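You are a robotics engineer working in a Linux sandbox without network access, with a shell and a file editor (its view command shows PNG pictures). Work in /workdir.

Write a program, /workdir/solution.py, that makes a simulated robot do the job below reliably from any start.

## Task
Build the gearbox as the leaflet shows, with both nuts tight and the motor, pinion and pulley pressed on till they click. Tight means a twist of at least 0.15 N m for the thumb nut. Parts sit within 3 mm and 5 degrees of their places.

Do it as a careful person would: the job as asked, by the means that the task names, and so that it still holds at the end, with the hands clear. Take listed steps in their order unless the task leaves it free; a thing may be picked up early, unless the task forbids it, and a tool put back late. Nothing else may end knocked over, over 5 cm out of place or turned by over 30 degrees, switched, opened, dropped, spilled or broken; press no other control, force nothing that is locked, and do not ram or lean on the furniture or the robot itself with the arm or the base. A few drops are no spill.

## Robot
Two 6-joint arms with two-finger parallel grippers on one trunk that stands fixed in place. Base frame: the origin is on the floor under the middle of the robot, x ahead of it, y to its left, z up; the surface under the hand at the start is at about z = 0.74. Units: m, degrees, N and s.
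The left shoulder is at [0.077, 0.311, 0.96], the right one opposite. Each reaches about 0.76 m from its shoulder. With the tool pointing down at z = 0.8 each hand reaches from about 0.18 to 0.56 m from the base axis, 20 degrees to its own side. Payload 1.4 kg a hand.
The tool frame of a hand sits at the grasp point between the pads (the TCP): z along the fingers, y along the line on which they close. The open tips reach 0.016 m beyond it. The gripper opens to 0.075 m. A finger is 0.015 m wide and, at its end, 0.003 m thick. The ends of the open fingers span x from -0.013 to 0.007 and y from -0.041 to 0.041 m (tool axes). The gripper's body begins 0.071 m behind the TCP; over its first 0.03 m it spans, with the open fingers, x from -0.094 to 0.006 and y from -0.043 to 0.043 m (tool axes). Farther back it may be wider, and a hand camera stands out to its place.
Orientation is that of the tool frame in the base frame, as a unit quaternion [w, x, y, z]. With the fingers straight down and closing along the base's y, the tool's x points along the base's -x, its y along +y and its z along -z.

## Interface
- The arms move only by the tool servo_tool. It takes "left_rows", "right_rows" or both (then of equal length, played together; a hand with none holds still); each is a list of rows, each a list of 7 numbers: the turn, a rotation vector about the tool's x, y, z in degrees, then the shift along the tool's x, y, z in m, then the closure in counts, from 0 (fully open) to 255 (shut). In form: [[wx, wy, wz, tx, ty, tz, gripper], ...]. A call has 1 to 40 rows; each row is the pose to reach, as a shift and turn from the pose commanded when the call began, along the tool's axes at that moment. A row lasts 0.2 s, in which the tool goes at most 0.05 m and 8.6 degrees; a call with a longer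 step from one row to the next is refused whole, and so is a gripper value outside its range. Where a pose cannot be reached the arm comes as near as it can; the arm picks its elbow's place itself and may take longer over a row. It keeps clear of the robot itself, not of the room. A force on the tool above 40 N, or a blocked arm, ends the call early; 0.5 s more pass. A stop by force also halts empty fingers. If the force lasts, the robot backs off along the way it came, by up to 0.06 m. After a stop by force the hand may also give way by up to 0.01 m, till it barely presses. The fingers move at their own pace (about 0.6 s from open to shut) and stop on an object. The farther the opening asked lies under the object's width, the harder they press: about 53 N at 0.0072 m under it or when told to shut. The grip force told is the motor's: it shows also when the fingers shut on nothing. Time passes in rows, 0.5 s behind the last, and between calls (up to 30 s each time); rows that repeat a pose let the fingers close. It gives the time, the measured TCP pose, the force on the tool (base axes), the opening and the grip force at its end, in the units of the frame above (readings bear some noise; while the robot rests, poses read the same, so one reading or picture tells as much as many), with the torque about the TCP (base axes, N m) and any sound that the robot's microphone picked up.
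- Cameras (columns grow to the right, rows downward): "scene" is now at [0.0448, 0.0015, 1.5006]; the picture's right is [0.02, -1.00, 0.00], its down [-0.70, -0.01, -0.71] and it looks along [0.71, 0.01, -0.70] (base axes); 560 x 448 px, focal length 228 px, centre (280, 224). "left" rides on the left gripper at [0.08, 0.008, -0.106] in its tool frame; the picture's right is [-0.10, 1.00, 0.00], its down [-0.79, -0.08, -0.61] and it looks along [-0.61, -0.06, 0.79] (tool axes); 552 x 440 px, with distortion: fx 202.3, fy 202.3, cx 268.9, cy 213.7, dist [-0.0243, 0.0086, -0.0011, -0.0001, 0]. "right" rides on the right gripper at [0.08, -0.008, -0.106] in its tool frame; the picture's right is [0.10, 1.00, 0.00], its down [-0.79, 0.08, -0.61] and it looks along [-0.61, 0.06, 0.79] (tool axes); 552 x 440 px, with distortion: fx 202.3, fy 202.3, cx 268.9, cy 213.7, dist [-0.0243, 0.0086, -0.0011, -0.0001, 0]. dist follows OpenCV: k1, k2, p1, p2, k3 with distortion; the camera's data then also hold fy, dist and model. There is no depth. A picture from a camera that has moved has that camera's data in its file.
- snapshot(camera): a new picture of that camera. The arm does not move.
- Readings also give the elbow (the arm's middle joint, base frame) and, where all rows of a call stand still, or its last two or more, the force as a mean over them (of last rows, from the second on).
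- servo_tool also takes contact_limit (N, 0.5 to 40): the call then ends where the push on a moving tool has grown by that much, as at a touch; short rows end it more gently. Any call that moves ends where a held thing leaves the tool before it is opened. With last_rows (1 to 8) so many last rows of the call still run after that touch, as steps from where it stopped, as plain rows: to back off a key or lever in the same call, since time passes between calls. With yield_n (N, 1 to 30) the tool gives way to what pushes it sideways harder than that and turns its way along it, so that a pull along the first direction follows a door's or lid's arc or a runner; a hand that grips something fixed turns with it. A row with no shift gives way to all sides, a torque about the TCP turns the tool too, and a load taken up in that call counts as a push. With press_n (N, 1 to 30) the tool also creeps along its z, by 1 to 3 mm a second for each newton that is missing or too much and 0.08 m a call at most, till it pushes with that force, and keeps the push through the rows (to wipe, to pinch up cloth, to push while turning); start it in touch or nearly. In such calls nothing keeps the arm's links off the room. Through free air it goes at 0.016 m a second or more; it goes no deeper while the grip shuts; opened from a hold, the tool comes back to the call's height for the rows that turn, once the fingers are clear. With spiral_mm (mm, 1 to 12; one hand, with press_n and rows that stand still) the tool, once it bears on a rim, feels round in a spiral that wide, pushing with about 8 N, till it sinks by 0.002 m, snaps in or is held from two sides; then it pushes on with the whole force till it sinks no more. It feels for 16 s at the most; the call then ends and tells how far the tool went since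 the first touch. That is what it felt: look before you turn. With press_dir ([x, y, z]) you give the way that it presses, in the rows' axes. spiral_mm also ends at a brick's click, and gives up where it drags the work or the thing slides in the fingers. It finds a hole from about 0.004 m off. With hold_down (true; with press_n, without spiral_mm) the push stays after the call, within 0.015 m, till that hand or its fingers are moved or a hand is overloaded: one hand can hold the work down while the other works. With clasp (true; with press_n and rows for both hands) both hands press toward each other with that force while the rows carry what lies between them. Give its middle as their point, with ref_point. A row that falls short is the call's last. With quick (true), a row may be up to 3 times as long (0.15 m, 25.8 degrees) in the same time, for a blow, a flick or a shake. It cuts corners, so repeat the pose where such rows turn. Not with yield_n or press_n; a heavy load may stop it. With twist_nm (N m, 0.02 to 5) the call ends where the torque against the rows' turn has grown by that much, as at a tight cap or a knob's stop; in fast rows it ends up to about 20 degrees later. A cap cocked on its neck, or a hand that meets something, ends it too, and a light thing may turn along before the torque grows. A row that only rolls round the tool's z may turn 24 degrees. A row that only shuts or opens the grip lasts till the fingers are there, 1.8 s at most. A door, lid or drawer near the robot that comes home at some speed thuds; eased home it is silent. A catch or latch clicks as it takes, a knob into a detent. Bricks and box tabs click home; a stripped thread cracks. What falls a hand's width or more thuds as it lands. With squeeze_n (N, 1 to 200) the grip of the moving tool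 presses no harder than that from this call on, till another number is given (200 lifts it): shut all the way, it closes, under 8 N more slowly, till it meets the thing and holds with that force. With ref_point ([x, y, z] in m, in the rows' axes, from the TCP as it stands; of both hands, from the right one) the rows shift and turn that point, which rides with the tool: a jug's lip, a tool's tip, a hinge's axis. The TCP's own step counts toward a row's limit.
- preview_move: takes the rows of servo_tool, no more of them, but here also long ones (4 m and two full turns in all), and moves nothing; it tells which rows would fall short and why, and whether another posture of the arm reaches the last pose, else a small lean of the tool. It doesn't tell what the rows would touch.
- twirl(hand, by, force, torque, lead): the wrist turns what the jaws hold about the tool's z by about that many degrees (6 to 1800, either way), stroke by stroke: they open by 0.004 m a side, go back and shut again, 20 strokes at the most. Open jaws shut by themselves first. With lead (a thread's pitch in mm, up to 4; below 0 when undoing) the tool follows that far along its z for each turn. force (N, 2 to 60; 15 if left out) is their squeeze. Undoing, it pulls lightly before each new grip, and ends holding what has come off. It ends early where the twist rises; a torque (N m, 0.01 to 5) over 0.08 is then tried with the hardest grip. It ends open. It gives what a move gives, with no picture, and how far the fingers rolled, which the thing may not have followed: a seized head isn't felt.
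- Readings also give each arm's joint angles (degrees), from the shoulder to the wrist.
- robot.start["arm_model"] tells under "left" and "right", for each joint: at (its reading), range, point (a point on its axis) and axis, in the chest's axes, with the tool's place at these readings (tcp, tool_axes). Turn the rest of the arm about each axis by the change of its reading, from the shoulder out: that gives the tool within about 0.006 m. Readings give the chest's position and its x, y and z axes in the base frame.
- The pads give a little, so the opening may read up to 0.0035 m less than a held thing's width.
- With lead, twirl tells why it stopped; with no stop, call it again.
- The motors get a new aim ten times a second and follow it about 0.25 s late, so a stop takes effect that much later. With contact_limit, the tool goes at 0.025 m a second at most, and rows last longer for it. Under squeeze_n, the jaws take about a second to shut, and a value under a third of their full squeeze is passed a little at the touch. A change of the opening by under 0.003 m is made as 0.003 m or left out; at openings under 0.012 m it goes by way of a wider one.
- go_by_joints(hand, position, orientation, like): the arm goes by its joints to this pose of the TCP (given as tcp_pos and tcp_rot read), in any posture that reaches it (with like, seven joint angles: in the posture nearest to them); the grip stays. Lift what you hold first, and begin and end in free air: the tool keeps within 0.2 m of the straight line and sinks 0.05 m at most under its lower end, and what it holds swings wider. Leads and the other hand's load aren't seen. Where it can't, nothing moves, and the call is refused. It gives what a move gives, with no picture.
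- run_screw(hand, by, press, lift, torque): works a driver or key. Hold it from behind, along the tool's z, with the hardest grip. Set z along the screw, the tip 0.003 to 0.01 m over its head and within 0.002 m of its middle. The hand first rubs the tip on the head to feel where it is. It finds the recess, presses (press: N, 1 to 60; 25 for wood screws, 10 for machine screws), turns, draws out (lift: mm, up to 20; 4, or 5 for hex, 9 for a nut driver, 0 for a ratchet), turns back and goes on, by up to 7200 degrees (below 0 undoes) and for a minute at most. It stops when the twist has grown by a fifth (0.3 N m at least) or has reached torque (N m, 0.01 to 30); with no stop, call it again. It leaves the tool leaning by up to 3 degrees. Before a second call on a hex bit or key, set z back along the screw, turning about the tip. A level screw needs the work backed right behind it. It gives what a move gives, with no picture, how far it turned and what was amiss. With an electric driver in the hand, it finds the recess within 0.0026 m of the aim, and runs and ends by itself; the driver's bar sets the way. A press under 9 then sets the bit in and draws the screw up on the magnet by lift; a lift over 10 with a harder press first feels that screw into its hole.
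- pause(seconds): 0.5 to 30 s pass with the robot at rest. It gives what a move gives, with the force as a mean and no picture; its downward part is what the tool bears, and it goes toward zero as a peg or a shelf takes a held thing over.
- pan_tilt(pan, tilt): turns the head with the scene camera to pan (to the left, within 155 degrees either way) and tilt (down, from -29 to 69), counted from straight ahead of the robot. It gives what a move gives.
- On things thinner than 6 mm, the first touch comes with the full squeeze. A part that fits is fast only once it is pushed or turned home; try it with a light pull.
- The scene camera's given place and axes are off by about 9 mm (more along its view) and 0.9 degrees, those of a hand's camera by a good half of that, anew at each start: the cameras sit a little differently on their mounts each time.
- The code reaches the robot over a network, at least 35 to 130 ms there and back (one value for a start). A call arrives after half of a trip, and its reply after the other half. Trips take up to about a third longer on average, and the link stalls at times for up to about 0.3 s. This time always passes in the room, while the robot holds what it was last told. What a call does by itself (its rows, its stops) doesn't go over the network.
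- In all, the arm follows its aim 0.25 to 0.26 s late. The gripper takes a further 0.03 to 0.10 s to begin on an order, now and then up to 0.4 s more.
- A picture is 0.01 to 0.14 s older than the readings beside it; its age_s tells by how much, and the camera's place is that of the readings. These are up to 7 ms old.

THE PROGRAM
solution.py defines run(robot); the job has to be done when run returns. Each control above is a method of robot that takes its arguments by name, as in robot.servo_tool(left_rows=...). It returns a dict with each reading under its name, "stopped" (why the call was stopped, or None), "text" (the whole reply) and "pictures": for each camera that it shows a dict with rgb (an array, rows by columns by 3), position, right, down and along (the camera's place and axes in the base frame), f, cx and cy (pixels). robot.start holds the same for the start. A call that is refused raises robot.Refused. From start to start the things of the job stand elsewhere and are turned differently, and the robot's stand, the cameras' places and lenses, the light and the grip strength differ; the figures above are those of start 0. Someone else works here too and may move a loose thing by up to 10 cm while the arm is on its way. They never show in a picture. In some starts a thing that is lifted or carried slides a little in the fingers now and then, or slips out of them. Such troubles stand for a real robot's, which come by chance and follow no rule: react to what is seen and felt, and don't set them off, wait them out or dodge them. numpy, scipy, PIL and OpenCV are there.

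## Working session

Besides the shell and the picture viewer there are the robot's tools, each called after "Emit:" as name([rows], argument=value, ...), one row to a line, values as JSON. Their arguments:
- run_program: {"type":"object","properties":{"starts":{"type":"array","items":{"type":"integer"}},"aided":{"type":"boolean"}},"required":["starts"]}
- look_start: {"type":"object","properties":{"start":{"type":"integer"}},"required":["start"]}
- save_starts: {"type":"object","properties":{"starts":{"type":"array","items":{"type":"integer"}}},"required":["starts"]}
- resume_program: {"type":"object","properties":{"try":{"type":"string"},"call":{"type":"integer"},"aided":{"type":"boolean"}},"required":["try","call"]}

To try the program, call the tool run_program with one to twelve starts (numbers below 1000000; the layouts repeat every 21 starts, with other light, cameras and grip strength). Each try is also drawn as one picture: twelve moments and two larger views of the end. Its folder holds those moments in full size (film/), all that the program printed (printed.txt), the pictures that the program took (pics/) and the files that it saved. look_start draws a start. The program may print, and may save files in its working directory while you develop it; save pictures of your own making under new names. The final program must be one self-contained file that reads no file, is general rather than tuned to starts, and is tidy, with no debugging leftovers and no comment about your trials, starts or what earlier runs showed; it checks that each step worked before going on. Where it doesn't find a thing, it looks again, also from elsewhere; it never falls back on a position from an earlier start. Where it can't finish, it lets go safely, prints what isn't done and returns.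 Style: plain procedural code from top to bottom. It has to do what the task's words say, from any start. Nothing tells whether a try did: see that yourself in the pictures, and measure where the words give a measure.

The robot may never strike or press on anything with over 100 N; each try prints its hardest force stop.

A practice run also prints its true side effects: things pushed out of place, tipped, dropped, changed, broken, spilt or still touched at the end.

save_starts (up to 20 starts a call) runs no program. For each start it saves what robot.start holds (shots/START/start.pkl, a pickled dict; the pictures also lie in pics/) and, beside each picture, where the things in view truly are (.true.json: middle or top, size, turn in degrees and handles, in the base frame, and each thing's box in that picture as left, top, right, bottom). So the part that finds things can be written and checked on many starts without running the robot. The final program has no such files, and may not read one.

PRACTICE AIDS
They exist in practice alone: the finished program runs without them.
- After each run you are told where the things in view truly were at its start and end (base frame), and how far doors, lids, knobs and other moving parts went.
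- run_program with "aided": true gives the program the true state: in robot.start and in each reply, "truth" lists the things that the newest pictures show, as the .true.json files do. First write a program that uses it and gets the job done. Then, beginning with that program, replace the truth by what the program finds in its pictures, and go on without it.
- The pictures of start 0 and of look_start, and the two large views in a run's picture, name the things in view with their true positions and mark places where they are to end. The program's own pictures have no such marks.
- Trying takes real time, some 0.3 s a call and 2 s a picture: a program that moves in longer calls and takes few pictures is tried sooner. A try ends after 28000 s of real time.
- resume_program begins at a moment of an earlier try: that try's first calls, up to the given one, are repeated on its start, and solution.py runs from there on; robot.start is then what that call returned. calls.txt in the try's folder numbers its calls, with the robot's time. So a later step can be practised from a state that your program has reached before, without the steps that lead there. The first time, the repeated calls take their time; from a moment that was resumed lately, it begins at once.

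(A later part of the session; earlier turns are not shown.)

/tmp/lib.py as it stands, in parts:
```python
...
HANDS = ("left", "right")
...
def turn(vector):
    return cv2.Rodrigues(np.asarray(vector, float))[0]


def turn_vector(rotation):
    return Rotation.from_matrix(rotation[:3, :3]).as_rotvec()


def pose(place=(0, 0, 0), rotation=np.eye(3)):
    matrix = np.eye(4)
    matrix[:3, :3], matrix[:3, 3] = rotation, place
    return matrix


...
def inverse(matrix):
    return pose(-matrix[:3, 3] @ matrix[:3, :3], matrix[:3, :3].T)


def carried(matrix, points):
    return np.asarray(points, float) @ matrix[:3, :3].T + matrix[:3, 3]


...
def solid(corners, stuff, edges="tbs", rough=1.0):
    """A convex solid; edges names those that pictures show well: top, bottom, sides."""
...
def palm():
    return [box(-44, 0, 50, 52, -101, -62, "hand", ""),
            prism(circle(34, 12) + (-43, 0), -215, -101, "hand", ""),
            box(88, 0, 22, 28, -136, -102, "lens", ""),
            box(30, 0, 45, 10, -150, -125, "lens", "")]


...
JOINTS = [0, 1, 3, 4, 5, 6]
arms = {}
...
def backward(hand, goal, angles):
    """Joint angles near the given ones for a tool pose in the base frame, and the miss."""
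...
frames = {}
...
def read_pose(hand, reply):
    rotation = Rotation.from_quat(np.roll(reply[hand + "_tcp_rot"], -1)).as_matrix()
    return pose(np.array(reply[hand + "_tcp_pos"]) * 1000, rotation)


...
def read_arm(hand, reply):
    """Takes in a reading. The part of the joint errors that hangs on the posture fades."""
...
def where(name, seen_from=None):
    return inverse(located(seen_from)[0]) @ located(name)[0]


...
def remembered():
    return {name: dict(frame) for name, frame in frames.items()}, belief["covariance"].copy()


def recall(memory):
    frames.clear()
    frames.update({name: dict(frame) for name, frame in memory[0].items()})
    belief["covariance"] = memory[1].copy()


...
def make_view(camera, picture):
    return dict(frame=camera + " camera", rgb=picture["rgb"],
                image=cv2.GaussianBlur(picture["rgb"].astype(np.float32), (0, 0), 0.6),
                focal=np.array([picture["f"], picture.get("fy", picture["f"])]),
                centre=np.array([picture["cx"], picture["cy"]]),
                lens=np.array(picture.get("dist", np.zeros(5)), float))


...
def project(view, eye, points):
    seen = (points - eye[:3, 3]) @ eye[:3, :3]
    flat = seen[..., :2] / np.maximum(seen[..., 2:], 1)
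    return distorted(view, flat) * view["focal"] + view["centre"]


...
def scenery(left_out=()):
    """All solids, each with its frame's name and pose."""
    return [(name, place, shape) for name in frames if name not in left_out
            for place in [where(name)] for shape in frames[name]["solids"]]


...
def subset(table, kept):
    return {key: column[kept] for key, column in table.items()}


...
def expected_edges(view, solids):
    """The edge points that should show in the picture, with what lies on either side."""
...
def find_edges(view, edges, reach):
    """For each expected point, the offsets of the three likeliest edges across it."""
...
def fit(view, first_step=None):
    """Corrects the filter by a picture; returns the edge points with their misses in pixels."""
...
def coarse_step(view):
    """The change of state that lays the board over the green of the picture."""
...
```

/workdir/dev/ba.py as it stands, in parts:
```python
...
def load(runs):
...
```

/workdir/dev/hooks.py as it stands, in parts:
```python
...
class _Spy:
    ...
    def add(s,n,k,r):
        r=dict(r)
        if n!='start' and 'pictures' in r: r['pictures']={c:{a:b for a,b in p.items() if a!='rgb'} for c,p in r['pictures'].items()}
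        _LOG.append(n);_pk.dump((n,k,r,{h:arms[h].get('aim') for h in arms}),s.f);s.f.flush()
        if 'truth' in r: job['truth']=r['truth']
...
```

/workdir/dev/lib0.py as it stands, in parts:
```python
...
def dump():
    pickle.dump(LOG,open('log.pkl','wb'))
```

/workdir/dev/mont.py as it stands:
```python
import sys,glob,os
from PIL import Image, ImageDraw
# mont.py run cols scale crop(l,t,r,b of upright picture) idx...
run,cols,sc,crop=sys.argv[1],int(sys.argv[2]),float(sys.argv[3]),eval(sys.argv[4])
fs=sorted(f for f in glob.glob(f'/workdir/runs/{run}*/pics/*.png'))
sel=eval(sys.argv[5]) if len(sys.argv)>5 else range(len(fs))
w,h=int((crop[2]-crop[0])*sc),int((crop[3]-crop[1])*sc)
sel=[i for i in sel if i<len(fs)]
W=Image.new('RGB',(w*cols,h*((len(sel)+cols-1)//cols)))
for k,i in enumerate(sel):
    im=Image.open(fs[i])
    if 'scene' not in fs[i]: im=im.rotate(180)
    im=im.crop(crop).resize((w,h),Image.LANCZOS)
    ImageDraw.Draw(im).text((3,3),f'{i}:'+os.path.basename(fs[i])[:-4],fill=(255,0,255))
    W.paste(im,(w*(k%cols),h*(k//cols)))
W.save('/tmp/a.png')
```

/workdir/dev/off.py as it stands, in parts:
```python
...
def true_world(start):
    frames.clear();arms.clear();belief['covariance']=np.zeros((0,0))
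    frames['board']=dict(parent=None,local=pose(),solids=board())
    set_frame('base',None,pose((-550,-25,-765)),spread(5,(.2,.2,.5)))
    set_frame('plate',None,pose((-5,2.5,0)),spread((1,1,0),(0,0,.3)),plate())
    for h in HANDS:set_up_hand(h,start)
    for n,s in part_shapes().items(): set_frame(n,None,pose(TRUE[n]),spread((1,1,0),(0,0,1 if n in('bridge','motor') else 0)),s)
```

```bash
cd /workdir; ls runs/007_start1; grep -h FINE runs/007_start[15]/dev.txt | sed 's/, /,/g; s/\[\[-0.[0-9]*,-[01].[0-9]*,-[01].[0-9]*,-0.[0-9]*,-0.[0-9]*,-0.[0-9]*\].*//' ; grep FINE runs/007_start1/dev.txt | tail -7 | sed 's/.*\]\] \[\[/[[/'; grep -h STOP runs/007*/dev.txt | head; grep look runs/007_start1/dev.txt | head -40 | cut -c1-70 | awk '{printf "%s %s %s %s %s | ", $4,$6,$8,$9,$10} END {print ""}'
```

```text
calls.txt
dev.txt
film
film.png
log.pkl
pics
printed.txt
solution.py
[70 90] FINE 0 [[0.2,0.5,-0.3],[1.2,0.8,1.5],[0.5,1.6,-0.0],[-1.1,0.7,0.3],[0.2,1.1,0.8],[0.2,1.1,0.2],[0.2,1.1,0.1]] 
[85 102] FINE 1 [[1.6,-1.0,4.4],[1.2,-0.8,2.9],[-1.0,-0.1,-2.1],[-1.2,0.1,-2.1],[-0.4,-0.2,1.1],[-0.3,-0.3,0.9],[-0.3,-0.3,0.9]] 
[94 114] FINE 2 [[0.6,0.4,-0.0],[0.4,-0.5,1.9],[0.3,0.3,-0.3],[-0.9,-0.4,1.0],[1.5,-0.3,0.9],[-2.4,0.6,-3.3],[0.2,-0.2,0.7]] [[-0.06,-0.89,0.14,-0.18,-0.29,-0.1],[0.2,0.48,0.21,-0.07,0.17,0.27]]
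[103 123] FINE 0 [[-0.1,-0.3,-3.9],[0.0,0.5,0.8],[-1.2,0.2,1.5],[-0.2,0.3,0.7],[1.0,0.2,1.3],[-0.2,-0.1,-2.1],[0.3,-1.3,-1.2]] [[0.06,-0.83,-0.0,-0.28,0.02,-0.22],[0.17,0.7,0.35,-0.17,0.09,0.22]]
[112 133] FINE 1 [[-0.2,-0.3,-1.7],[0.5,-0.2,0.9],[-0.0,-0.2,1.7],[-0.3,0.2,1.3],[0.6,-0.3,1.5],[-0.4,0.4,-1.5],[-0.4,0.4,-1.5]] [[0.06,-0.83,0.16,-0.77,-0.28,-0.29],[0.18,0.41,0.8,-0.1,0.09,0.22]]
[121 145] FINE 2 [[0.6,0.0,-1.5],[1.8,0.2,1.1],[1.7,-0.7,2.4],[0.5,2.5,1.0],[1.4,-0.3,0.6],[1.2,-0.4,0.8],[0.0,-0.5,-0.6]] 
[137 159] FINE 0 [[1.3,0.9,-0.4],[-0.4,-1.8,0.7],[0.1,0.1,2.5],[0.2,0.3,2.6],[-0.1,0.6,0.1],[-0.8,0.2,-0.0],[0.1,0.7,0.4]] 
[146 168] FINE 1 [[1.0,1.0,2.1],[1.3,0.4,3.3],[-1.3,-0.6,-1.1],[-1.3,-1.0,-1.8],[2.5,0.9,5.2],[-0.6,0.3,-2.1],[-0.4,-0.6,-1.9]] 
[155 180] FINE 2 [[0.2,0.4,-2.9],[0.5,-0.8,-2.2],[-1.5,0.9,0.3],[0.3,-0.7,1.6],[-2.1,-0.1,-0.9],[-1.8,-1.7,-0.9],[0.2,0.4,2.3]] 
[164 189] FINE 0 [[0.9,1.1,-2.7],[-0.3,0.3,-1.6],[-0.1,0.3,-2.4],[0.2,-0.5,-1.8],[-0.2,0.2,2.6],[0.1,-0.8,-0.6],[-0.6,-0.2,0.4]] 
[173 198] FINE 1 [[-1.4,-1.1,-3.3],[1.1,0.6,5.2],[0.6,-0.7,1.6],[-1.0,-1.4,-2.5],[1.6,1.2,6.2],[-0.4,-0.6,-4.4],[-1.4,-1.1,-3.6]] 
[182 210] FINE 2 [[-1.0,0.1,-4.4],[-2.0,-1.4,-3.4],[0.2,-1.7,-2.7],[-0.8,0.8,-2.5],[0.1,-0.3,-0.8],[-1.0,0.0,0.6],[0.3,-0.2,0.6]] [[-0.12,-0.76,-0.29,0.14,-0.15,-0.24],[0.07,0.66,-0.18,0.29,0.17,0.22]]
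[70 88] FINE 0 [[-0.6,0.2,-1.2],[-0.2,0.3,2.2],[1.2,-0.5,1.9],[-0.2,1.7,-1.2],[-0.4,0.3,0.3],[1.1,-0.4,1.3],[-0.1,0.1,-2.3]] [[-0.15,-0.64,0.04,-0.45,-0.08,-0.18],[0.2,0.51,0.3,-0.18,0.24,0.1]]
[85 100] FINE 1 [[-1.0,-1.1,-2.2],[-1.5,-0.6,-1.0],[0.5,-1.2,2.7],[1.0,-1.4,2.9],[-1.3,0.2,-1.8],[-0.0,-0.0,-0.0],[0.1,0.0,0.2]] 
[94 112] FINE 2 [[-1.2,0.3,-3.1],[0.3,0.1,2.3],[-0.4,0.5,0.3],[-0.2,-0.9,1.0],[0.5,1.1,1.0],[-0.5,-0.4,-0.3],[-0.4,1.6,-2.3]] 
[103 122] FINE 0 [[-0.6,0.5,-3.2],[-0.7,-0.2,-0.8],[2.6,-1.6,2.7],[-0.5,0.9,0.4],[-1.2,-0.0,0.2],[-0.7,0.4,0.4],[2.6,-2.5,2.3]] 
[112 132] FINE 1 [[-1.8,1.0,-11.4],[1.3,-0.5,5.5],[1.2,-0.1,2.8],[-0.3,0.9,-2.6],[-0.8,0.2,-2.6],[-0.7,0.8,-0.6],[0.8,-0.8,4.2]] [[-0.03,-0.69,0.04,-0.03,-0.35,-0.49],[0.19,0.87,0.08,0.05,0.06,0.11]]
[121 143] FINE 2 [[1.0,-1.0,1.5],[1.5,0.2,1.0],[-0.1,-0.1,0.8],[1.9,0.8,0.6],[-0.3,-0.4,0.1],[-0.4,0.9,-0.8],[0.1,0.4,-0.3]] [[-0.08,-0.6,-0.29,0.12,-0.21,-0.36],[0.06,0.74,-0.28,0.15,-0.0,0.1]]
[137 157] FINE 0 [[0.3,0.1,0.0],[0.2,0.7,0.6],[-0.8,-0.1,0.4],[-0.1,0.1,0.4],[1.1,0.5,0.9],[0.1,-0.3,2.3],[-1.6,-1.5,-3.5]] 
[146 167] FINE 1 [[1.6,0.6,0.1],[1.7,0.6,5.5],[-3.2,-2.0,-3.2],[2.4,2.3,8.1],[-0.6,0.0,-1.8],[-0.6,-1.0,-1.6],[-0.9,0.2,-1.3]] 
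[155 179] FINE 2 [[-0.5,-0.3,3.6],[0.7,0.4,3.7],[-1.3,-1.5,-9.7],[-1.3,0.6,1.6],[-2.6,-2.0,-7.8],[1.3,1.3,3.9],[-5.0,-2.8,-6.0]] 
[164 188] FINE 0 [[1.4,0.0,-0.1],[2.0,0.8,5.0],[-5.4,-1.0,-6.9],[0.4,1.0,2.1],[-3.1,-1.4,-4.7],[-0.8,-0.4,-1.0],[-0.4,-0.3,-0.5]] 
[173 197] FINE 1 [[-0.2,-1.2,3.9],[-0.3,-0.3,3.5],[0.8,0.4,4.3],[-0.4,-0.1,-7.3],[-1.0,-1.2,-2.8],[2.4,1.3,5.5],[0.8,-0.3,-1.9]] [[-0.21,-1.1,-0.55,0.04,-0.21,-0.25],[0.19,0.5,-0.24,0.28,0.38,0.25]]
[182 208] FINE 2 [[-1.6,0.3,-5.0],[-0.8,-2.2,-0.8],[2.8,1.9,3.2],[-0.3,-0.5,-0.3],[-0.2,0.8,-0.5],[0.3,-0.7,-0.0],[-0.8,0.4,0.9]] [[-0.03,-0.93,0.05,-0.11,-0.08,-0.13],[0.01,0.44,0.06,-0.09,0.39,0.05]]
[[-0.23, -0.92, -0.62, -0.64, -0.09, -0.1], [0.18, 0.68, 0.33, 0.08, -0.03, 0.15]]
[[-0.45, -1.16, -0.27, -0.54, -0.18, -0.15], [0.13, 0.77, 0.59, 0.15, 0.49, 0.36]]
[[-0.24, -0.93, -0.27, -0.43, -0.16, -0.2], [0.13, 0.78, 0.28, 0.15, 0.49, 0.36]]
[[-0.12, -1.05, -0.07, -0.56, -0.25, -0.11], [0.23, 0.44, 0.86, 0.07, 0.49, 0.18]]
[[-0.21, -0.99, -0.51, -0.12, -0.15, -0.06], [0.23, 0.55, -0.51, 0.41, 0.27, 0.29]]
[[-0.21, -0.99, -1.1, -0.43, -0.15, -0.06], [0.33, 0.82, 0.14, 0.7, 0.6, 0.33]]
[[-0.12, -0.76, -0.29, 0.14, -0.15, -0.24], [0.07, 0.66, -0.18, 0.29, 0.17, 0.22]]
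left 0.71 [-0.88 3.87 -3.68] | left 0.69 [0.36 4.43 1.5 | left 0.68 [-0.3 -0.32 -0.3 | right 0.72 [-2.29 4.97 7.66] | right 0.73 [-6.26 8.17 -4.19] | right 0.77 [-0.1 1.41 -2.51] | left 0.64 [-0.09 0.75 -1.91] | right 0.70 [ 1.47 -2.19 | left 0.71 [-1.11 -1.11 -0.49] | right 0.71 [ 0.03 -0.05 | left 0.67 [-0.15 1.65 -0.99] | right 0.68 [-0.02 -0.13 -0.06] | left 0.64 [1.5 0.56 0.73] | right 0.71 [-0.1 0.04 -0.11] | left 0.69 [ 1.95 -0.01 | right 0.70 [0.06 0.03 0.08] | right 0.78 [-1.27 -0.45 -0.91] | left 0.65 [ 0.8 2.01 | right 0.76 [-0.39 0.15 -0.32] | left 0.64 [ 0.16 0.21 | right 0.74 [-1.63 1.23 -1.01] | left 0.64 [0.32 0.21 0.05] | right 0.71 [-0.76 0.84 -0.37] | left 0.65 [ 0.04 0.08 | right 0.67 [-0.94 1.47 -0.96] | left 0.65 [ 0.01 -0.02 | left 0.84 [-2.4 0.27 2.22] | left 0.77 [-0.37 -0.88 -0.18] | left 0.67 [0.46 0.13 0.03] | left 0.28 [-0.33 -1.03 -0.06] | left 0.77 [-0.29 0.95 -0.11] | left 0.80 [-0.71 -1.42 0.25] | left 0.78 [-0.18 -0.35 0.04] | left 0.78 [-0.85 -0.32 -0.28] | left 0.76 [0.49 0.06 1.03] | left 0.74 [0.13 0.24 0.16] | left 0.75 [-0.03 0.13 -0.05] | left 0.75 [0.25 0.57 0.21] | left 0.75 [-0.02 0.1 -0.13] | left 0.74 [-0.01 0.01 -0.01] | 
```

```bash
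cd /workdir/dev; cat >> off.py <<'E'
def read_log(run):
    L=[];f=open(glob.glob(f'/workdir/runs/{run}*/log.pkl')[0],'rb')
    while True:
        try:L.append(pickle.load(f))
        except EOFError:return L
def picture(run,i,L):
    n,k,r,_=L[i];c=k['camera'];fs=sorted(glob.glob(f'/workdir/runs/{run}*/pics/*_{c}.png'))
    fs=[f for f in fs if not os.path.basename(f).startswith('000')]
    j=sum(1 for x in L[1:i] if c in x[2].get('pictures',{}))
    return dict(r['pictures'][c],rgb=np.array(Image.open(fs[j]).convert('RGB')))
E
cat > u3.py <<'E'
from off import *
L=read_log(sys.argv[1]);true_world(L[0][2]);h=sys.argv[2];a,b=int(sys.argv[3]),int(sys.argv[4])
pq=pa=None
for i in range(a,b):
    n,k,r,c=L[i]
    if 'left_tcp_pos' not in r: continue
    read_arm(h,r);q=np.degrees(arms[h]['angles']);aim=np.degrees(L[i+1][3][h])
    if pq is not None: print(i,len(k.get(h+'_rows',[])),'daim',aim-pa,'dq',q-pq,'lead',aim-q)
    pq,pa=q,aim
E
python3 u3.py 007_start5 right 137 173
```

```text
139 6 daim [-0.3   2.78  4.06 -4.94 -0.03  0.31] dq [-0.35  1.14  3.35 -3.61 -0.14 -0.02] lead [-0.19  0.86  0.14 -0.5  -0.23  0.09]
140 1 daim [-0.04  0.55 -1.01  0.47 -0.02 -0.04] dq [ 0.01  0.74 -0.23 -0.03  0.04  0.01] lead [-0.25  0.67 -0.64 -0.   -0.3   0.05]
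141 1 daim [-0.04  0.17 -1.98  1.81 -0.02 -0.03] dq [-0.04  0.23 -2.15  1.17 -0.14 -0.03] lead [-0.25  0.61 -0.46  0.63 -0.18  0.04]
142 1 daim [-0.03 -1.02  2.78 -1.76 -0.02 -0.03] dq [-0.06  0.02  2.15 -0.9   0.14 -0.03] lead [-0.22 -0.43  0.17 -0.23 -0.34  0.05]
143 1 daim [ 0.13  0.49 -3.32  2.81  0.07  0.11] dq [ 0.01 -0.09 -1.93  1.48 -0.15  0.02] lead [-0.11  0.15 -1.23  1.11 -0.11  0.14]
144 1 daim [ 0.05 -0.08  0.67 -0.59  0.03  0.04] dq [ 0.11  0.12 -0.17  0.06  0.03 -0.02] lead [-0.16 -0.05 -0.39  0.46 -0.12  0.19]
145 1 daim [-0.09 -0.21  0.84 -0.62 -0.05 -0.07] dq [-0.14 -0.05  0.16 -0.11 -0.05 -0.01] lead [-0.11 -0.21  0.29 -0.05 -0.12  0.13]
146 6 daim [  1.31   9.43 -21.58  15.27  -8.53 -14.85] dq [  1.15   7.77 -19.32  13.67  -8.26 -14.48] lead [ 0.05  1.46 -1.97  1.55 -0.39 -0.24]
148 6 daim [ 0.18  0.71  5.76 -6.35 -0.01 -0.02] dq [ 0.12  1.47  3.31 -4.44  0.01 -0.04] lead [ 0.11  0.7   0.48 -0.36 -0.41 -0.22]
149 3 daim [-0.06 -2.03  0.21  0.31 -0.02  0.07] dq [-0.05 -0.29  0.56 -0.16 -0.14 -0.02] lead [ 0.09 -1.04  0.14  0.11 -0.29 -0.13]
150 3 daim [ 0.05 -0.19 -1.75  1.33  0.78  0.22] dq [ 0.11 -0.71 -1.43  1.17  0.21  0.08] lead [ 0.02 -0.52 -0.18  0.27  0.29  0.01]
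151 3 daim [-0.31  1.83  1.58 -1.61 -0.65 -0.3 ] dq [-0.2   0.59  1.32 -1.39 -0.08 -0.04] lead [-0.08  0.72  0.08  0.05 -0.28 -0.25]
152 3 daim [ 0.29 -1.05 -0.94  0.93 -0.1  -0.01] dq [ 0.17  0.12 -2.24  1.75  0.02 -0.11] lead [ 0.05 -0.45  1.38 -0.77 -0.4  -0.15]
153 3 daim [-0.23 -0.47  1.73 -1.13 -0.04  0.45] dq [-0.16 -0.04  2.42 -1.33 -0.17  0.12] lead [-0.01 -0.88  0.68 -0.57 -0.27  0.18]
154 3 daim [ 0.17 -0.16 -2.22 -0.    0.72 -0.14] dq [ 0.14 -0.07 -1.57 -0.15  0.35  0.07] lead [ 0.02 -0.97  0.03 -0.42  0.1  -0.03]
155 6 daim [-2.09 -6.71  8.81 -2.97  7.72 13.65] dq [-1.94 -6.42  8.12 -3.02  7.41 13.56] lead [-0.13 -1.26  0.72 -0.37  0.41  0.07]
157 5 daim [-0.35  2.49  3.98 -4.85  0.2  -0.12] dq [-0.2   0.4   3.98 -4.48  0.54 -0.1 ] lead [-0.28  0.82  0.72 -0.74  0.07  0.05]
158 1 daim [-0.1   0.07 -0.07 -0.24 -0.65  0.13] dq [-0.17  0.43  0.28 -0.31 -0.45  0.09] lead [-0.2   0.46  0.37 -0.67 -0.13  0.08]
159 1 daim [ 0.21 -1.96 -2.02 -0.03  0.46 -0.2 ] dq [-0.12 -0.43 -1.25 -0.19  0.16 -0.23] lead [ 0.13 -1.07 -0.39 -0.51  0.17  0.11]
160 1 daim [0.14 0.62 1.84 0.29 0.01 0.2 ] dq [ 0.14 -0.16  1.94 -0.69  0.17  0.12] lead [ 0.13 -0.3  -0.5   0.47  0.01  0.19]
161 1 daim [ 0.02  1.11 -1.99  0.59 -0.34  0.05] dq [ 0.03  0.09 -1.44  0.59 -0.11  0.04] lead [ 0.12  0.72 -1.05  0.46 -0.22  0.19]
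162 1 daim [ 0.01  0.12  1.3   0.17 -0.03  0.02] dq [-0.02  0.18  0.29  0.23 -0.14 -0.1 ] lead [ 0.14  0.66 -0.04  0.41 -0.11  0.31]
163 1 daim [ 0.01 -0.08  0.12  0.01  0.26  0.09] dq [ 0.    0.08 -0.08  0.14 -0.    0.03] lead [0.15 0.51 0.16 0.28 0.16 0.36]
164 7 daim [  6.13   2.95 -12.09   8.3   17.27  27.02] dq [  6.07   2.77 -11.65   8.41  17.06  26.95] lead [ 0.22  0.69 -0.28  0.17  0.37  0.43]
166 7 daim [ 0.34  0.72  5.8  -6.07  0.19  0.03] dq [ 0.37  0.98  5.9  -6.21  0.15  0.28] lead [ 0.18  0.42 -0.38  0.3   0.41  0.18]
167 1 daim [-0.13 -0.56 -0.12  0.66 -0.07 -0.11] dq [-0.1  -0.13  0.13  0.02 -0.06 -0.07] lead [ 0.15 -0.01 -0.63  0.95  0.4   0.14]
168 1 daim [-0.01 -0.33 -0.44  0.76 -0.   -0.01] dq [ 0.02  0.08 -0.1   0.41  0.04 -0.08] lead [ 0.13 -0.42 -0.97  1.3   0.36  0.21]
169 1 daim [-0.01  0.21 -1.67  1.45 -0.01 -0.01] dq [-0.02 -0.11 -2.4   2.41  0.07  0.07] lead [ 0.13 -0.09 -0.24  0.34  0.28  0.13]
170 1 daim [ 0.02  0.16  1.86 -2.02  0.01  0.02] dq [ 0.03  0.1   0.94 -1.37 -0.08  0.02] lead [ 0.13 -0.03  0.68 -0.32  0.38  0.13]
171 1 daim [-0.06 -0.45  1.67 -1.23 -0.03 -0.05] dq [ 0.02 -0.09  1.81 -0.97  0.14 -0.05] lead [ 0.05 -0.39  0.54 -0.58  0.21  0.13]
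172 1 daim [-0.04  0.82 -3.15  2.32 -0.02 -0.03] dq [ 0.01  0.   -1.59  1.27 -0.06  0.11] lead [ 0.    0.42 -1.01  0.47  0.25 -0.01]
```

```bash
cd /workdir/dev; cat > u3.py <<'E'
from off import *
L=read_log(sys.argv[1]);true_world(L[0][2]);h=sys.argv[2];a,b=int(sys.argv[3]),int(sys.argv[4])
C=None;pt=0
for i in range(1,b):
    n,k,r,c=L[i]
    if n=='go_by_joints' and k['hand']==h: C=pose(np.array(k['position'])*1000,Rotation.from_quat(np.roll(k['orientation'],-1)).as_matrix())
    if h+'_rows' in k:
        w=k[h+'_rows'][-1];C=C@pose(np.array(w[3:6])*1000,turn(np.radians(w[:3])))
    if 'left_tcp_pos' not in r: continue
    dt=r['clock']-pt;pt=r['clock']
    if i<a: continue
    read_arm(h,r);q=np.degrees(arms[h]['angles']);qr=np.array(r[h+'_joint angles'])[JOINTS];T=read_pose(h,r)
    qa=np.degrees(backward(h,C,arms[h]['angles'])[0])
    print(i,len(k.get(h+'_rows',[])),'%.1f'%dt,'q',qr[1:4],'ik-read',(q-qr)[1:4],'lead',(qa-qr)[1:4],'mm',C[:3,3]-T[:3,3],'deg',np.degrees(turn_vector(inverse(T)@C)),r[h+'_ft_force'])
E
python3 u3.py 007_start5 right 146 173
```

```text
146 6 1.8 q [54.3 49.5 44.3] ik-read [-0.11  0.24 -0.18] lead [ 1.35 -1.72  1.37] mm [-0.95  1.16 -4.7 ] deg [-0.77  0.78 -0.01] [0.1, -0.3, 0.8]
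148 6 2.1 q [55.7 53.  39.7] ik-read [-0.04  0.05 -0.02] lead [ 0.66  0.53 -0.38] mm [-2.82  0.86 -8.96] deg [-0.74  0.58 -0.1 ] [0.7, 0.4, 1.6]
149 3 1.2 q [55.4 53.6 39.5] ik-read [-0.03  0.01  0.02] lead [-1.07  0.15  0.13] mm [-0.32  1.73  9.24] deg [-0.03 -0.81 -0.42] [3.6, 3.0, -0.1]
150 3 1.3 q [54.7 52.1 40.7] ik-read [-0.03  0.08 -0.  ] lead [-0.56 -0.1   0.27] mm [ 0.73 -0.25  5.67] deg [ 0.41 -0.28 -0.13] [0.4, -0.2, -1.5]
151 3 1.2 q [55.2 53.6 39.2] ik-read [ 0.06 -0.1   0.11] lead [ 0.78 -0.03  0.15] mm [-1.43 -0.96 -7.44] deg [-0.52  0.65  0.03] [1.0, 0.0, 1.0]
152 3 1.3 q [55.3 51.6 40.8] ik-read [ 0.08 -0.34  0.26] lead [-0.37  1.03 -0.52] mm [-2.6   0.29 -2.45] deg [-0.46 -0.01 -0.15] [-5.0, -3.6, -0.4]
153 3 1.2 q [55.4 53.7 39.8] ik-read [-0.06 -0.02 -0.07] lead [-0.94  0.66 -0.64] mm [0.17 0.96 5.51] deg [ 0.04 -0.79 -0.01] [3.9, 2.5, 0.9]
154 3 1.2 q [55.2 52.4 39.3] ik-read [ 0.07 -0.29  0.28] lead [-0.9  -0.26 -0.15] mm [ 2.61  1.32 10.04] deg [ 0.57 -1.18 -0.39] [-1.6, -2.2, -1.0]
155 6 1.9 q [48.9 60.2 36.5] ik-read [-0.05  0.03  0.06] lead [-1.31  0.75 -0.31] mm [ 1.06 -2.16  8.2 ] deg [ 0.61 -0.83  0.06] [9.0, 4.8, 0.7]
157 5 1.9 q [49.3 64.3 32. ] ik-read [-0.05 -0.09  0.07] lead [ 0.78  0.64 -0.66] mm [ -0.32  -3.45 -11.  ] deg [0.1  0.8  0.38] [-0.2, 0.8, 2.1]
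158 1 0.8 q [49.8 64.3 31.9] ik-read [-0.11  0.19 -0.13] lead [ 0.34  0.56 -0.81] mm [ 0.79 -1.34 -5.42] deg [-0.03  0.13  0.27] [-1.9, -1.0, 0.2]
159 1 1.1 q [49.2 63.5 31.4] ik-read [ 0.06 -0.26  0.18] lead [-1.02 -0.66 -0.33] mm [ 4.16  3.13 13.85] deg [ 0.38 -1.91 -0.24] [7.5, 4.9, -0.6]
160 1 0.8 q [49.1 65.2 30.9] ik-read [-0.   -0.02 -0.02] lead [-0.3  -0.52  0.46] mm [0.18 1.63 5.05] deg [-0.01 -0.31  0.04] [8.1, 3.8, -0.8]
161 1 1.0 q [49.2 63.9 31.4] ik-read [-0.01 -0.16  0.08] lead [ 0.71 -1.2   0.54] mm [ 0.66  2.53 -1.34] deg [-0.31  0.11  0.12] [-8.6, -3.8, -1.9]
162 1 0.8 q [49.4 64.  31.7] ik-read [-0.03  0.04  0.  ] lead [ 0.63 -0.    0.41] mm [-3.2   0.5  -6.81] deg [-0.34  1.    0.33] [1.7, 1.1, 0.6]
163 1 0.9 q [49.4 64.  31.7] ik-read [ 0.05 -0.04  0.15] lead [0.56 0.12 0.42] mm [-3.05 -0.1  -6.38] deg [-0.07  0.96  0.36] [1.5, 0.6, 2.0]
164 7 2.0 q [52.3 52.3 40.2] ik-read [-0.08  0.01  0.05] lead [ 0.6  -0.27  0.22] mm [-0.96  1.09 -5.26] deg [0.4  0.43 0.16] [-9.8, -8.3, -1.1]
166 7 2.3 q [53.2 58.2 34. ] ik-read [-0.    0.01  0.05] lead [ 0.42 -0.37  0.35] mm [-0.57  0.57 -2.25] deg [ 0.39  0.2  -0.03] [2.6, 2.0, 1.9]
167 1 0.8 q [53.1 58.3 34.1] ik-read [-0.03  0.04 -0.04] lead [-0.04 -0.59  0.91] mm [-0.96 -0.05  2.42] deg [ 0.39  0.16 -0.04] [1.3, 1.8, -1.7]
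168 1 0.9 q [53.1 58.3 34.4] ik-read [ 0.05 -0.06  0.07] lead [-0.37 -1.03  1.37] mm [-0.25  0.3   7.85] deg [ 0.24 -0.19  0.12] [2.0, 1.4, -0.2]
169 1 0.8 q [53.1 55.8 36.9] ik-read [-0.06  0.04 -0.01] lead [-0.16 -0.19  0.32] mm [-0.46  0.46  1.85] deg [ 0.19 -0.08  0.02] [-5.3, -3.9, -0.9]
170 1 0.9 q [53.2 56.8 35.5] ik-read [-0.06 -0.01  0.02] lead [-0.09  0.67 -0.3 ] mm [-1.57 -0.71 -3.23] deg [ 0.39  0.2  -0.03] [-1.2, -0.4, 0.7]
171 1 0.8 q [53.2 58.4 34.6] ik-read [-0.15  0.2  -0.05] lead [-0.54  0.74 -0.63] mm [0.44 0.25 1.59] deg [ 0.04 -0.47  0.17] [2.1, 1.5, 0.8]
172 1 0.9 q [53.1 56.9 35.9] ik-read [-0.05  0.1  -0.08] lead [ 0.38 -0.91  0.39] mm [1.93 0.42 1.25] deg [ 0.2  -0.19  0.01] [-8.0, -5.6, -1.4]
```

```bash
cd /workdir/dev; cat > u4.py <<'E'
# replay run 007, keep filter states for every picture
from off import *
KEEP=[]
for st in (0,1,4,5,6,7):
    run=f'007_start{st}';L=read_log(run);true_world(L[0][2]);seen=set()
    for h in HANDS:
        for s in(-1,1): frames[h,s]['solids'][0]['stuff']='hand'
    inl=[]
    for i,(n,k,r,c) in enumerate(L[:68]):
        if n=='snapshot' and k['camera']!='scene':
            h=k['camera'];v=make_view(h,picture(run,i,L))
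            E=fit(v,None if h in seen else coarse_step(v));seen.add(h);inl.append(np.mean(np.abs(E['miss'])<.7))
            KEEP.append(dict(run=run,i=i,h=h,cam={a:where(a+' camera') for a in HANDS},mount={a:frames[a+' camera']['local'] for a in HANDS},gap={a:arms[a]['gap'] for a in HANDS},mem=remembered(),ang={a:arms[a]['angles'] for a in HANDS},after=L[i-1][0]))
        elif 'left_tcp_pos' in r and i:
            for h in HANDS:read_arm(h,r)
    print(run,np.round(inl,2).min(),np.mean(inl),[frames[a+' camera']['local'][:3,3] for a in HANDS],len(inl))
pickle.dump(KEEP,open('/tmp/keep.pkl','wb'))
E
python3 u4.py; python3 mont.py 007_start5 4 1.6 "(190,170,430,340)" "[13,15,17,19,23,25,27,29]"
```

```text
007_start0 0.62 0.7359229902235194 [array([  81.07,    6.56, -111.45]), array([  80.91,   -7.22, -109.01])] 32
007_start1 0.61 0.6962794747589717 [array([  84.88,    4.86, -106.38]), array([  71.17,   -9.68, -106.99])] 32
007_start4 0.64 0.7130835515185363 [array([  79.88,    3.62, -108.28]), array([ 70.64,  -9.73, -96.41])] 32
007_start5 0.62 0.6959088512695146 [array([  78.88,    7.12, -105.6 ]), array([  79.03,   -9.68, -105.51])] 32
007_start6 0.68 0.7485561073849529 [array([  76.03,    7.56, -100.97]), array([  71.41,   -5.46, -103.99])] 32
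007_start7 0.65 0.7285854741425042 [array([  80.82,    4.72, -105.56]), array([  88.  ,   -7.32, -112.26])] 32
```

View /tmp/a.png

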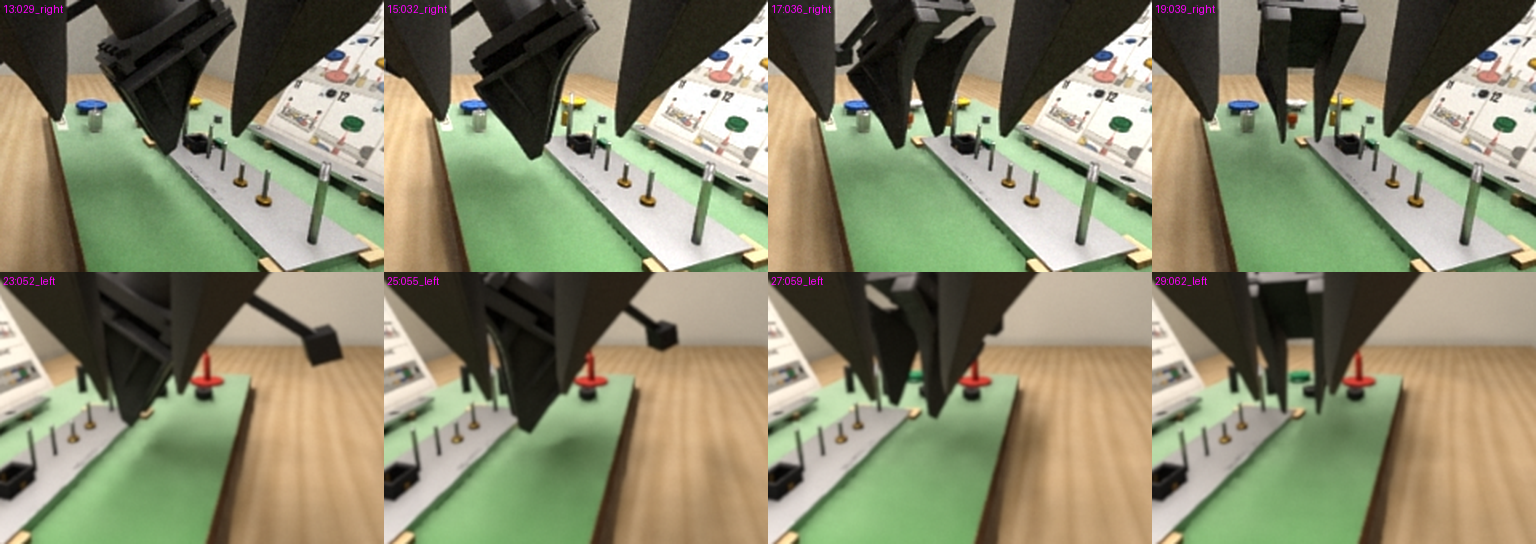

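```bash
cd /workdir/dev; cat > u5.py <<'E'
from off import *
import off
from scipy.optimize import least_squares
import scipy.sparse as sp
KEEP=pickle.load(open('/tmp/keep.pkl','rb'));logs={r:read_log(r) for r in {k['run'] for k in KEEP}}
true_world(logs['007_start0'][0][2]);nominal={h:frames[h+' camera']['local'].copy() for h in HANDS}
items=[]
for j,k in enumerate(KEEP):
    n=sum(1 for x in KEEP[:j] if x['run']==k['run'])
    if n>=26: continue
    k['v']=make_view(k['h'],picture(k['run'],k['i'],logs[k['run']]))
    if n%2==0 or n<6 : items.append((k,k['h'],k['cam'][k['h']]))
    if n>=6 and n%2==1: items.append((k,KEEP[j-1]['h'],KEEP[j-1]['cam'][KEEP[j-1]['h']]))
keys=sorted({(k['run'],o) for k,o,_ in items})
M={key:[k for k in KEEP if k['run']==key[0]][-1]['mount'][key[1]] for key in keys}
def corners(p):
    x1,x2,z1,z2,t1,t2,x3,x4,t3,t4,y1,y3,y4=p
    return np.array([(x1,y1,z1),(x1,t1,z1),(x2,y1,z2),(x2,t2,z2),(x3,y3,-6),(x3,t3,-6),(x4,y4,-6),(x4,t4,-6)],float)
p=np.array([5,-6,16,16,2,2,5,-24,6,3,0,0,0.]);p0=p.copy()
for reach,sc in((7,2.5),(6,1.5),(4,1),(3,.6),(3,.5),(2.5,.4)):
    S=[];C=corners(p)
    for k,o,To in items:
        recall(k['mem']);h=k['h']
        for a in HANDS:
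            arms[a]['angles']=k['ang'][a]
        # own frames for hands: placed by their cameras
        for a in HANDS:
            T=(To if a==o else k['cam'][a])@inverse(M[k['run'],a])
            frames['T'+a]=dict(parent=None,local=T,solids=palm());frames[a]['solids']=[]
            frames[a+' camera']=dict(parent=None,local=k['cam'][a],solids=[])
            for s in(-1,1):
                tip=solid(C*(1,s,1),'finger','tbs');ln=tip['lines'];tip['lines']=ln[(ln[:,0]<4)|(ln[:,1]<4)]
                frames[a,s]=dict(parent='T'+a,local=pose((0,s*k['gap'][a]/2,0)),solids=[tip,solid(np.multiply([(5,0,-12),(5,7,-12),(-30,0,-12),(-30,4,-12),(5,23,-47),(5,0,-66),(-51,0,-35),(-51,8,-35)],(1,s,1)),'hand','')])
        E=expected_edges(k['v'],scenery())
        for s in(-1,1):
            e=subset(E,E['frame']==list(frames).index((o,s)))
            if not len(e['frame']):continue
            f=find_edges(k['v'],e,np.full(len(e['frame']),reach))[:,0]
            ln=frames[o,s]['solids'][0]['lines'];A,B=C[ln[:,0]],C[ln[:,1]];Lc=e['local']*(1,s,1)
            t=np.clip(((Lc[:,None]-A)*(B-A)).sum(2)/((B-A)**2).sum(1),0,1);d=np.linalg.norm(A+t[...,None]*(B-A)-Lc[:,None],axis=2);j=d.argmin(1);t=t[np.arange(len(j)),j]
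            Wt=np.zeros((len(j),8));Wt[np.arange(len(j)),ln[j,0]]=1-t;Wt[np.arange(len(j)),ln[j,1]]=t
            ok=f<100
            S.append((k,o,To,s,Wt[ok],e['pixel'][ok],e['across'][ok],f[ok],keys.index((k['run'],o))))
    def mounts(x): return [pose(M[key][:3,3]+d[:3],turn(d[3:]/100)@M[key][:3,:3]) for key,d in zip(keys,x[13:].reshape(-1,6))]
    def res(x):
        C=corners(x[:13]);Ms=mounts(x);out=[]
        for k,o,To,s,Wt,px,ac,f,m in S:
            X=carried(To@inverse(Ms[m]),(Wt@C+(0,k['gap'][o]/2,0))*(1,s,1))
            r=((project(k['v'],k['cam'][k['h']],X)-px)*ac).sum(1)-f
            out.append(r/np.sqrt(1+(r/sc)**2)/sc*.4)
        pr=[np.r_[(Mm[:3,3]-nominal[key[1]][:3,3])/3,np.degrees(turn_vector(Mm@inverse(nominal[key[1]])))/.5] for Mm,key in zip(Ms,keys)]
        return np.concatenate(out+pr+[(x[:13]-p0)/[4,4,.3,1,2,2,4,6,3,3,.3,1,1]])
    x=least_squares(res,np.r_[p,np.zeros(6*len(keys))],max_nfev=6).x
    r=res(x)[:-13-6*len(keys)];p=x[:13];M=dict(zip(keys,mounts(x)))
    print(reach,p,len(r),'inl',np.mean(np.abs(r)<.28))
for key in keys:print(key,M[key][:3,3]-nominal[key[1]][:3,3],np.degrees(turn_vector(M[key]@inverse(nominal[key[1]]))))
pickle.dump((p,M),open('/tmp/fing.pkl','wb'))
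E
time python3 u5.py
```

```text
7 [  6.63  -4.38  15.97  15.9    2.76   2.46   7.02 -25.12   6.69   5.16   0.05   0.05   0.09] 5615 inl 0.9020480854853072
6 [  6.63  -4.41  15.94  16.18   2.84   2.55   6.93 -25.34   6.65   6.04   0.03   0.02   0.18] 6005 inl 0.8859283930058285
4 [  6.62  -4.4   15.92  16.33   2.85   2.47   6.89 -24.97   6.64   6.38   0.04   0.04   0.13] 5945 inl 0.9004205214465938
3 [  6.61  -4.37  15.92  16.39   2.85   2.45   6.85 -24.6    6.64   6.6    0.05   0.06   0.04] 5938 inl 0.8965981812057932
3 [  6.6   -4.35  15.92  16.38   2.86   2.51   6.85 -24.54   6.63   6.61   0.04   0.05   0.03] 5959 inl 0.8820271857694244
2.5 [  6.61  -4.34  15.92  16.4    2.86   2.53   6.81 -24.49   6.66   6.63   0.04   0.05   0.  ] 5880 inl 0.8744897959183674
('007_start0', 'left') [ 1.93 -1.01 -6.67] [-0.15 -0.1   0.21]
('007_start0', 'right') [ 2.28  0.36 -1.28] [ 0.23 -0.04  0.17]
('007_start1', 'left') [ 6.49 -2.44 -0.75] [-0.17  0.21  0.31]
('007_start1', 'right') [-9.01 -2.7   0.78] [ 0.42 -0.54  0.37]
('007_start4', 'left') [ 1.7  -4.95 -2.9 ] [-0.22 -0.06  0.13]
('007_start4', 'right') [-10.01  -2.85   9.32] [0.23 0.03 0.04]
('007_start5', 'left') [ 0.89 -1.72  1.47] [ 0.3   0.04 -0.03]
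('007_start5', 'right') [-1.71 -1.29 -0.2 ] [-0.04 -0.09 -0.08]
('007_start6', 'left') [-0.68 -1.33  7.22] [ 0.54  0.28 -0.46]
('007_start6', 'right') [-5.3   2.55  6.43] [-0.67  0.01 -0.24]
('007_start7', 'left') [ 3.86 -3.93  0.79] [-0.18  0.12  0.16]
('007_start7', 'right') [  6.82  -0.41 -10.41] [0.17 0.09 0.02]
real	1m35.391s
user	1m37.894s
sys	0m1.095s
```

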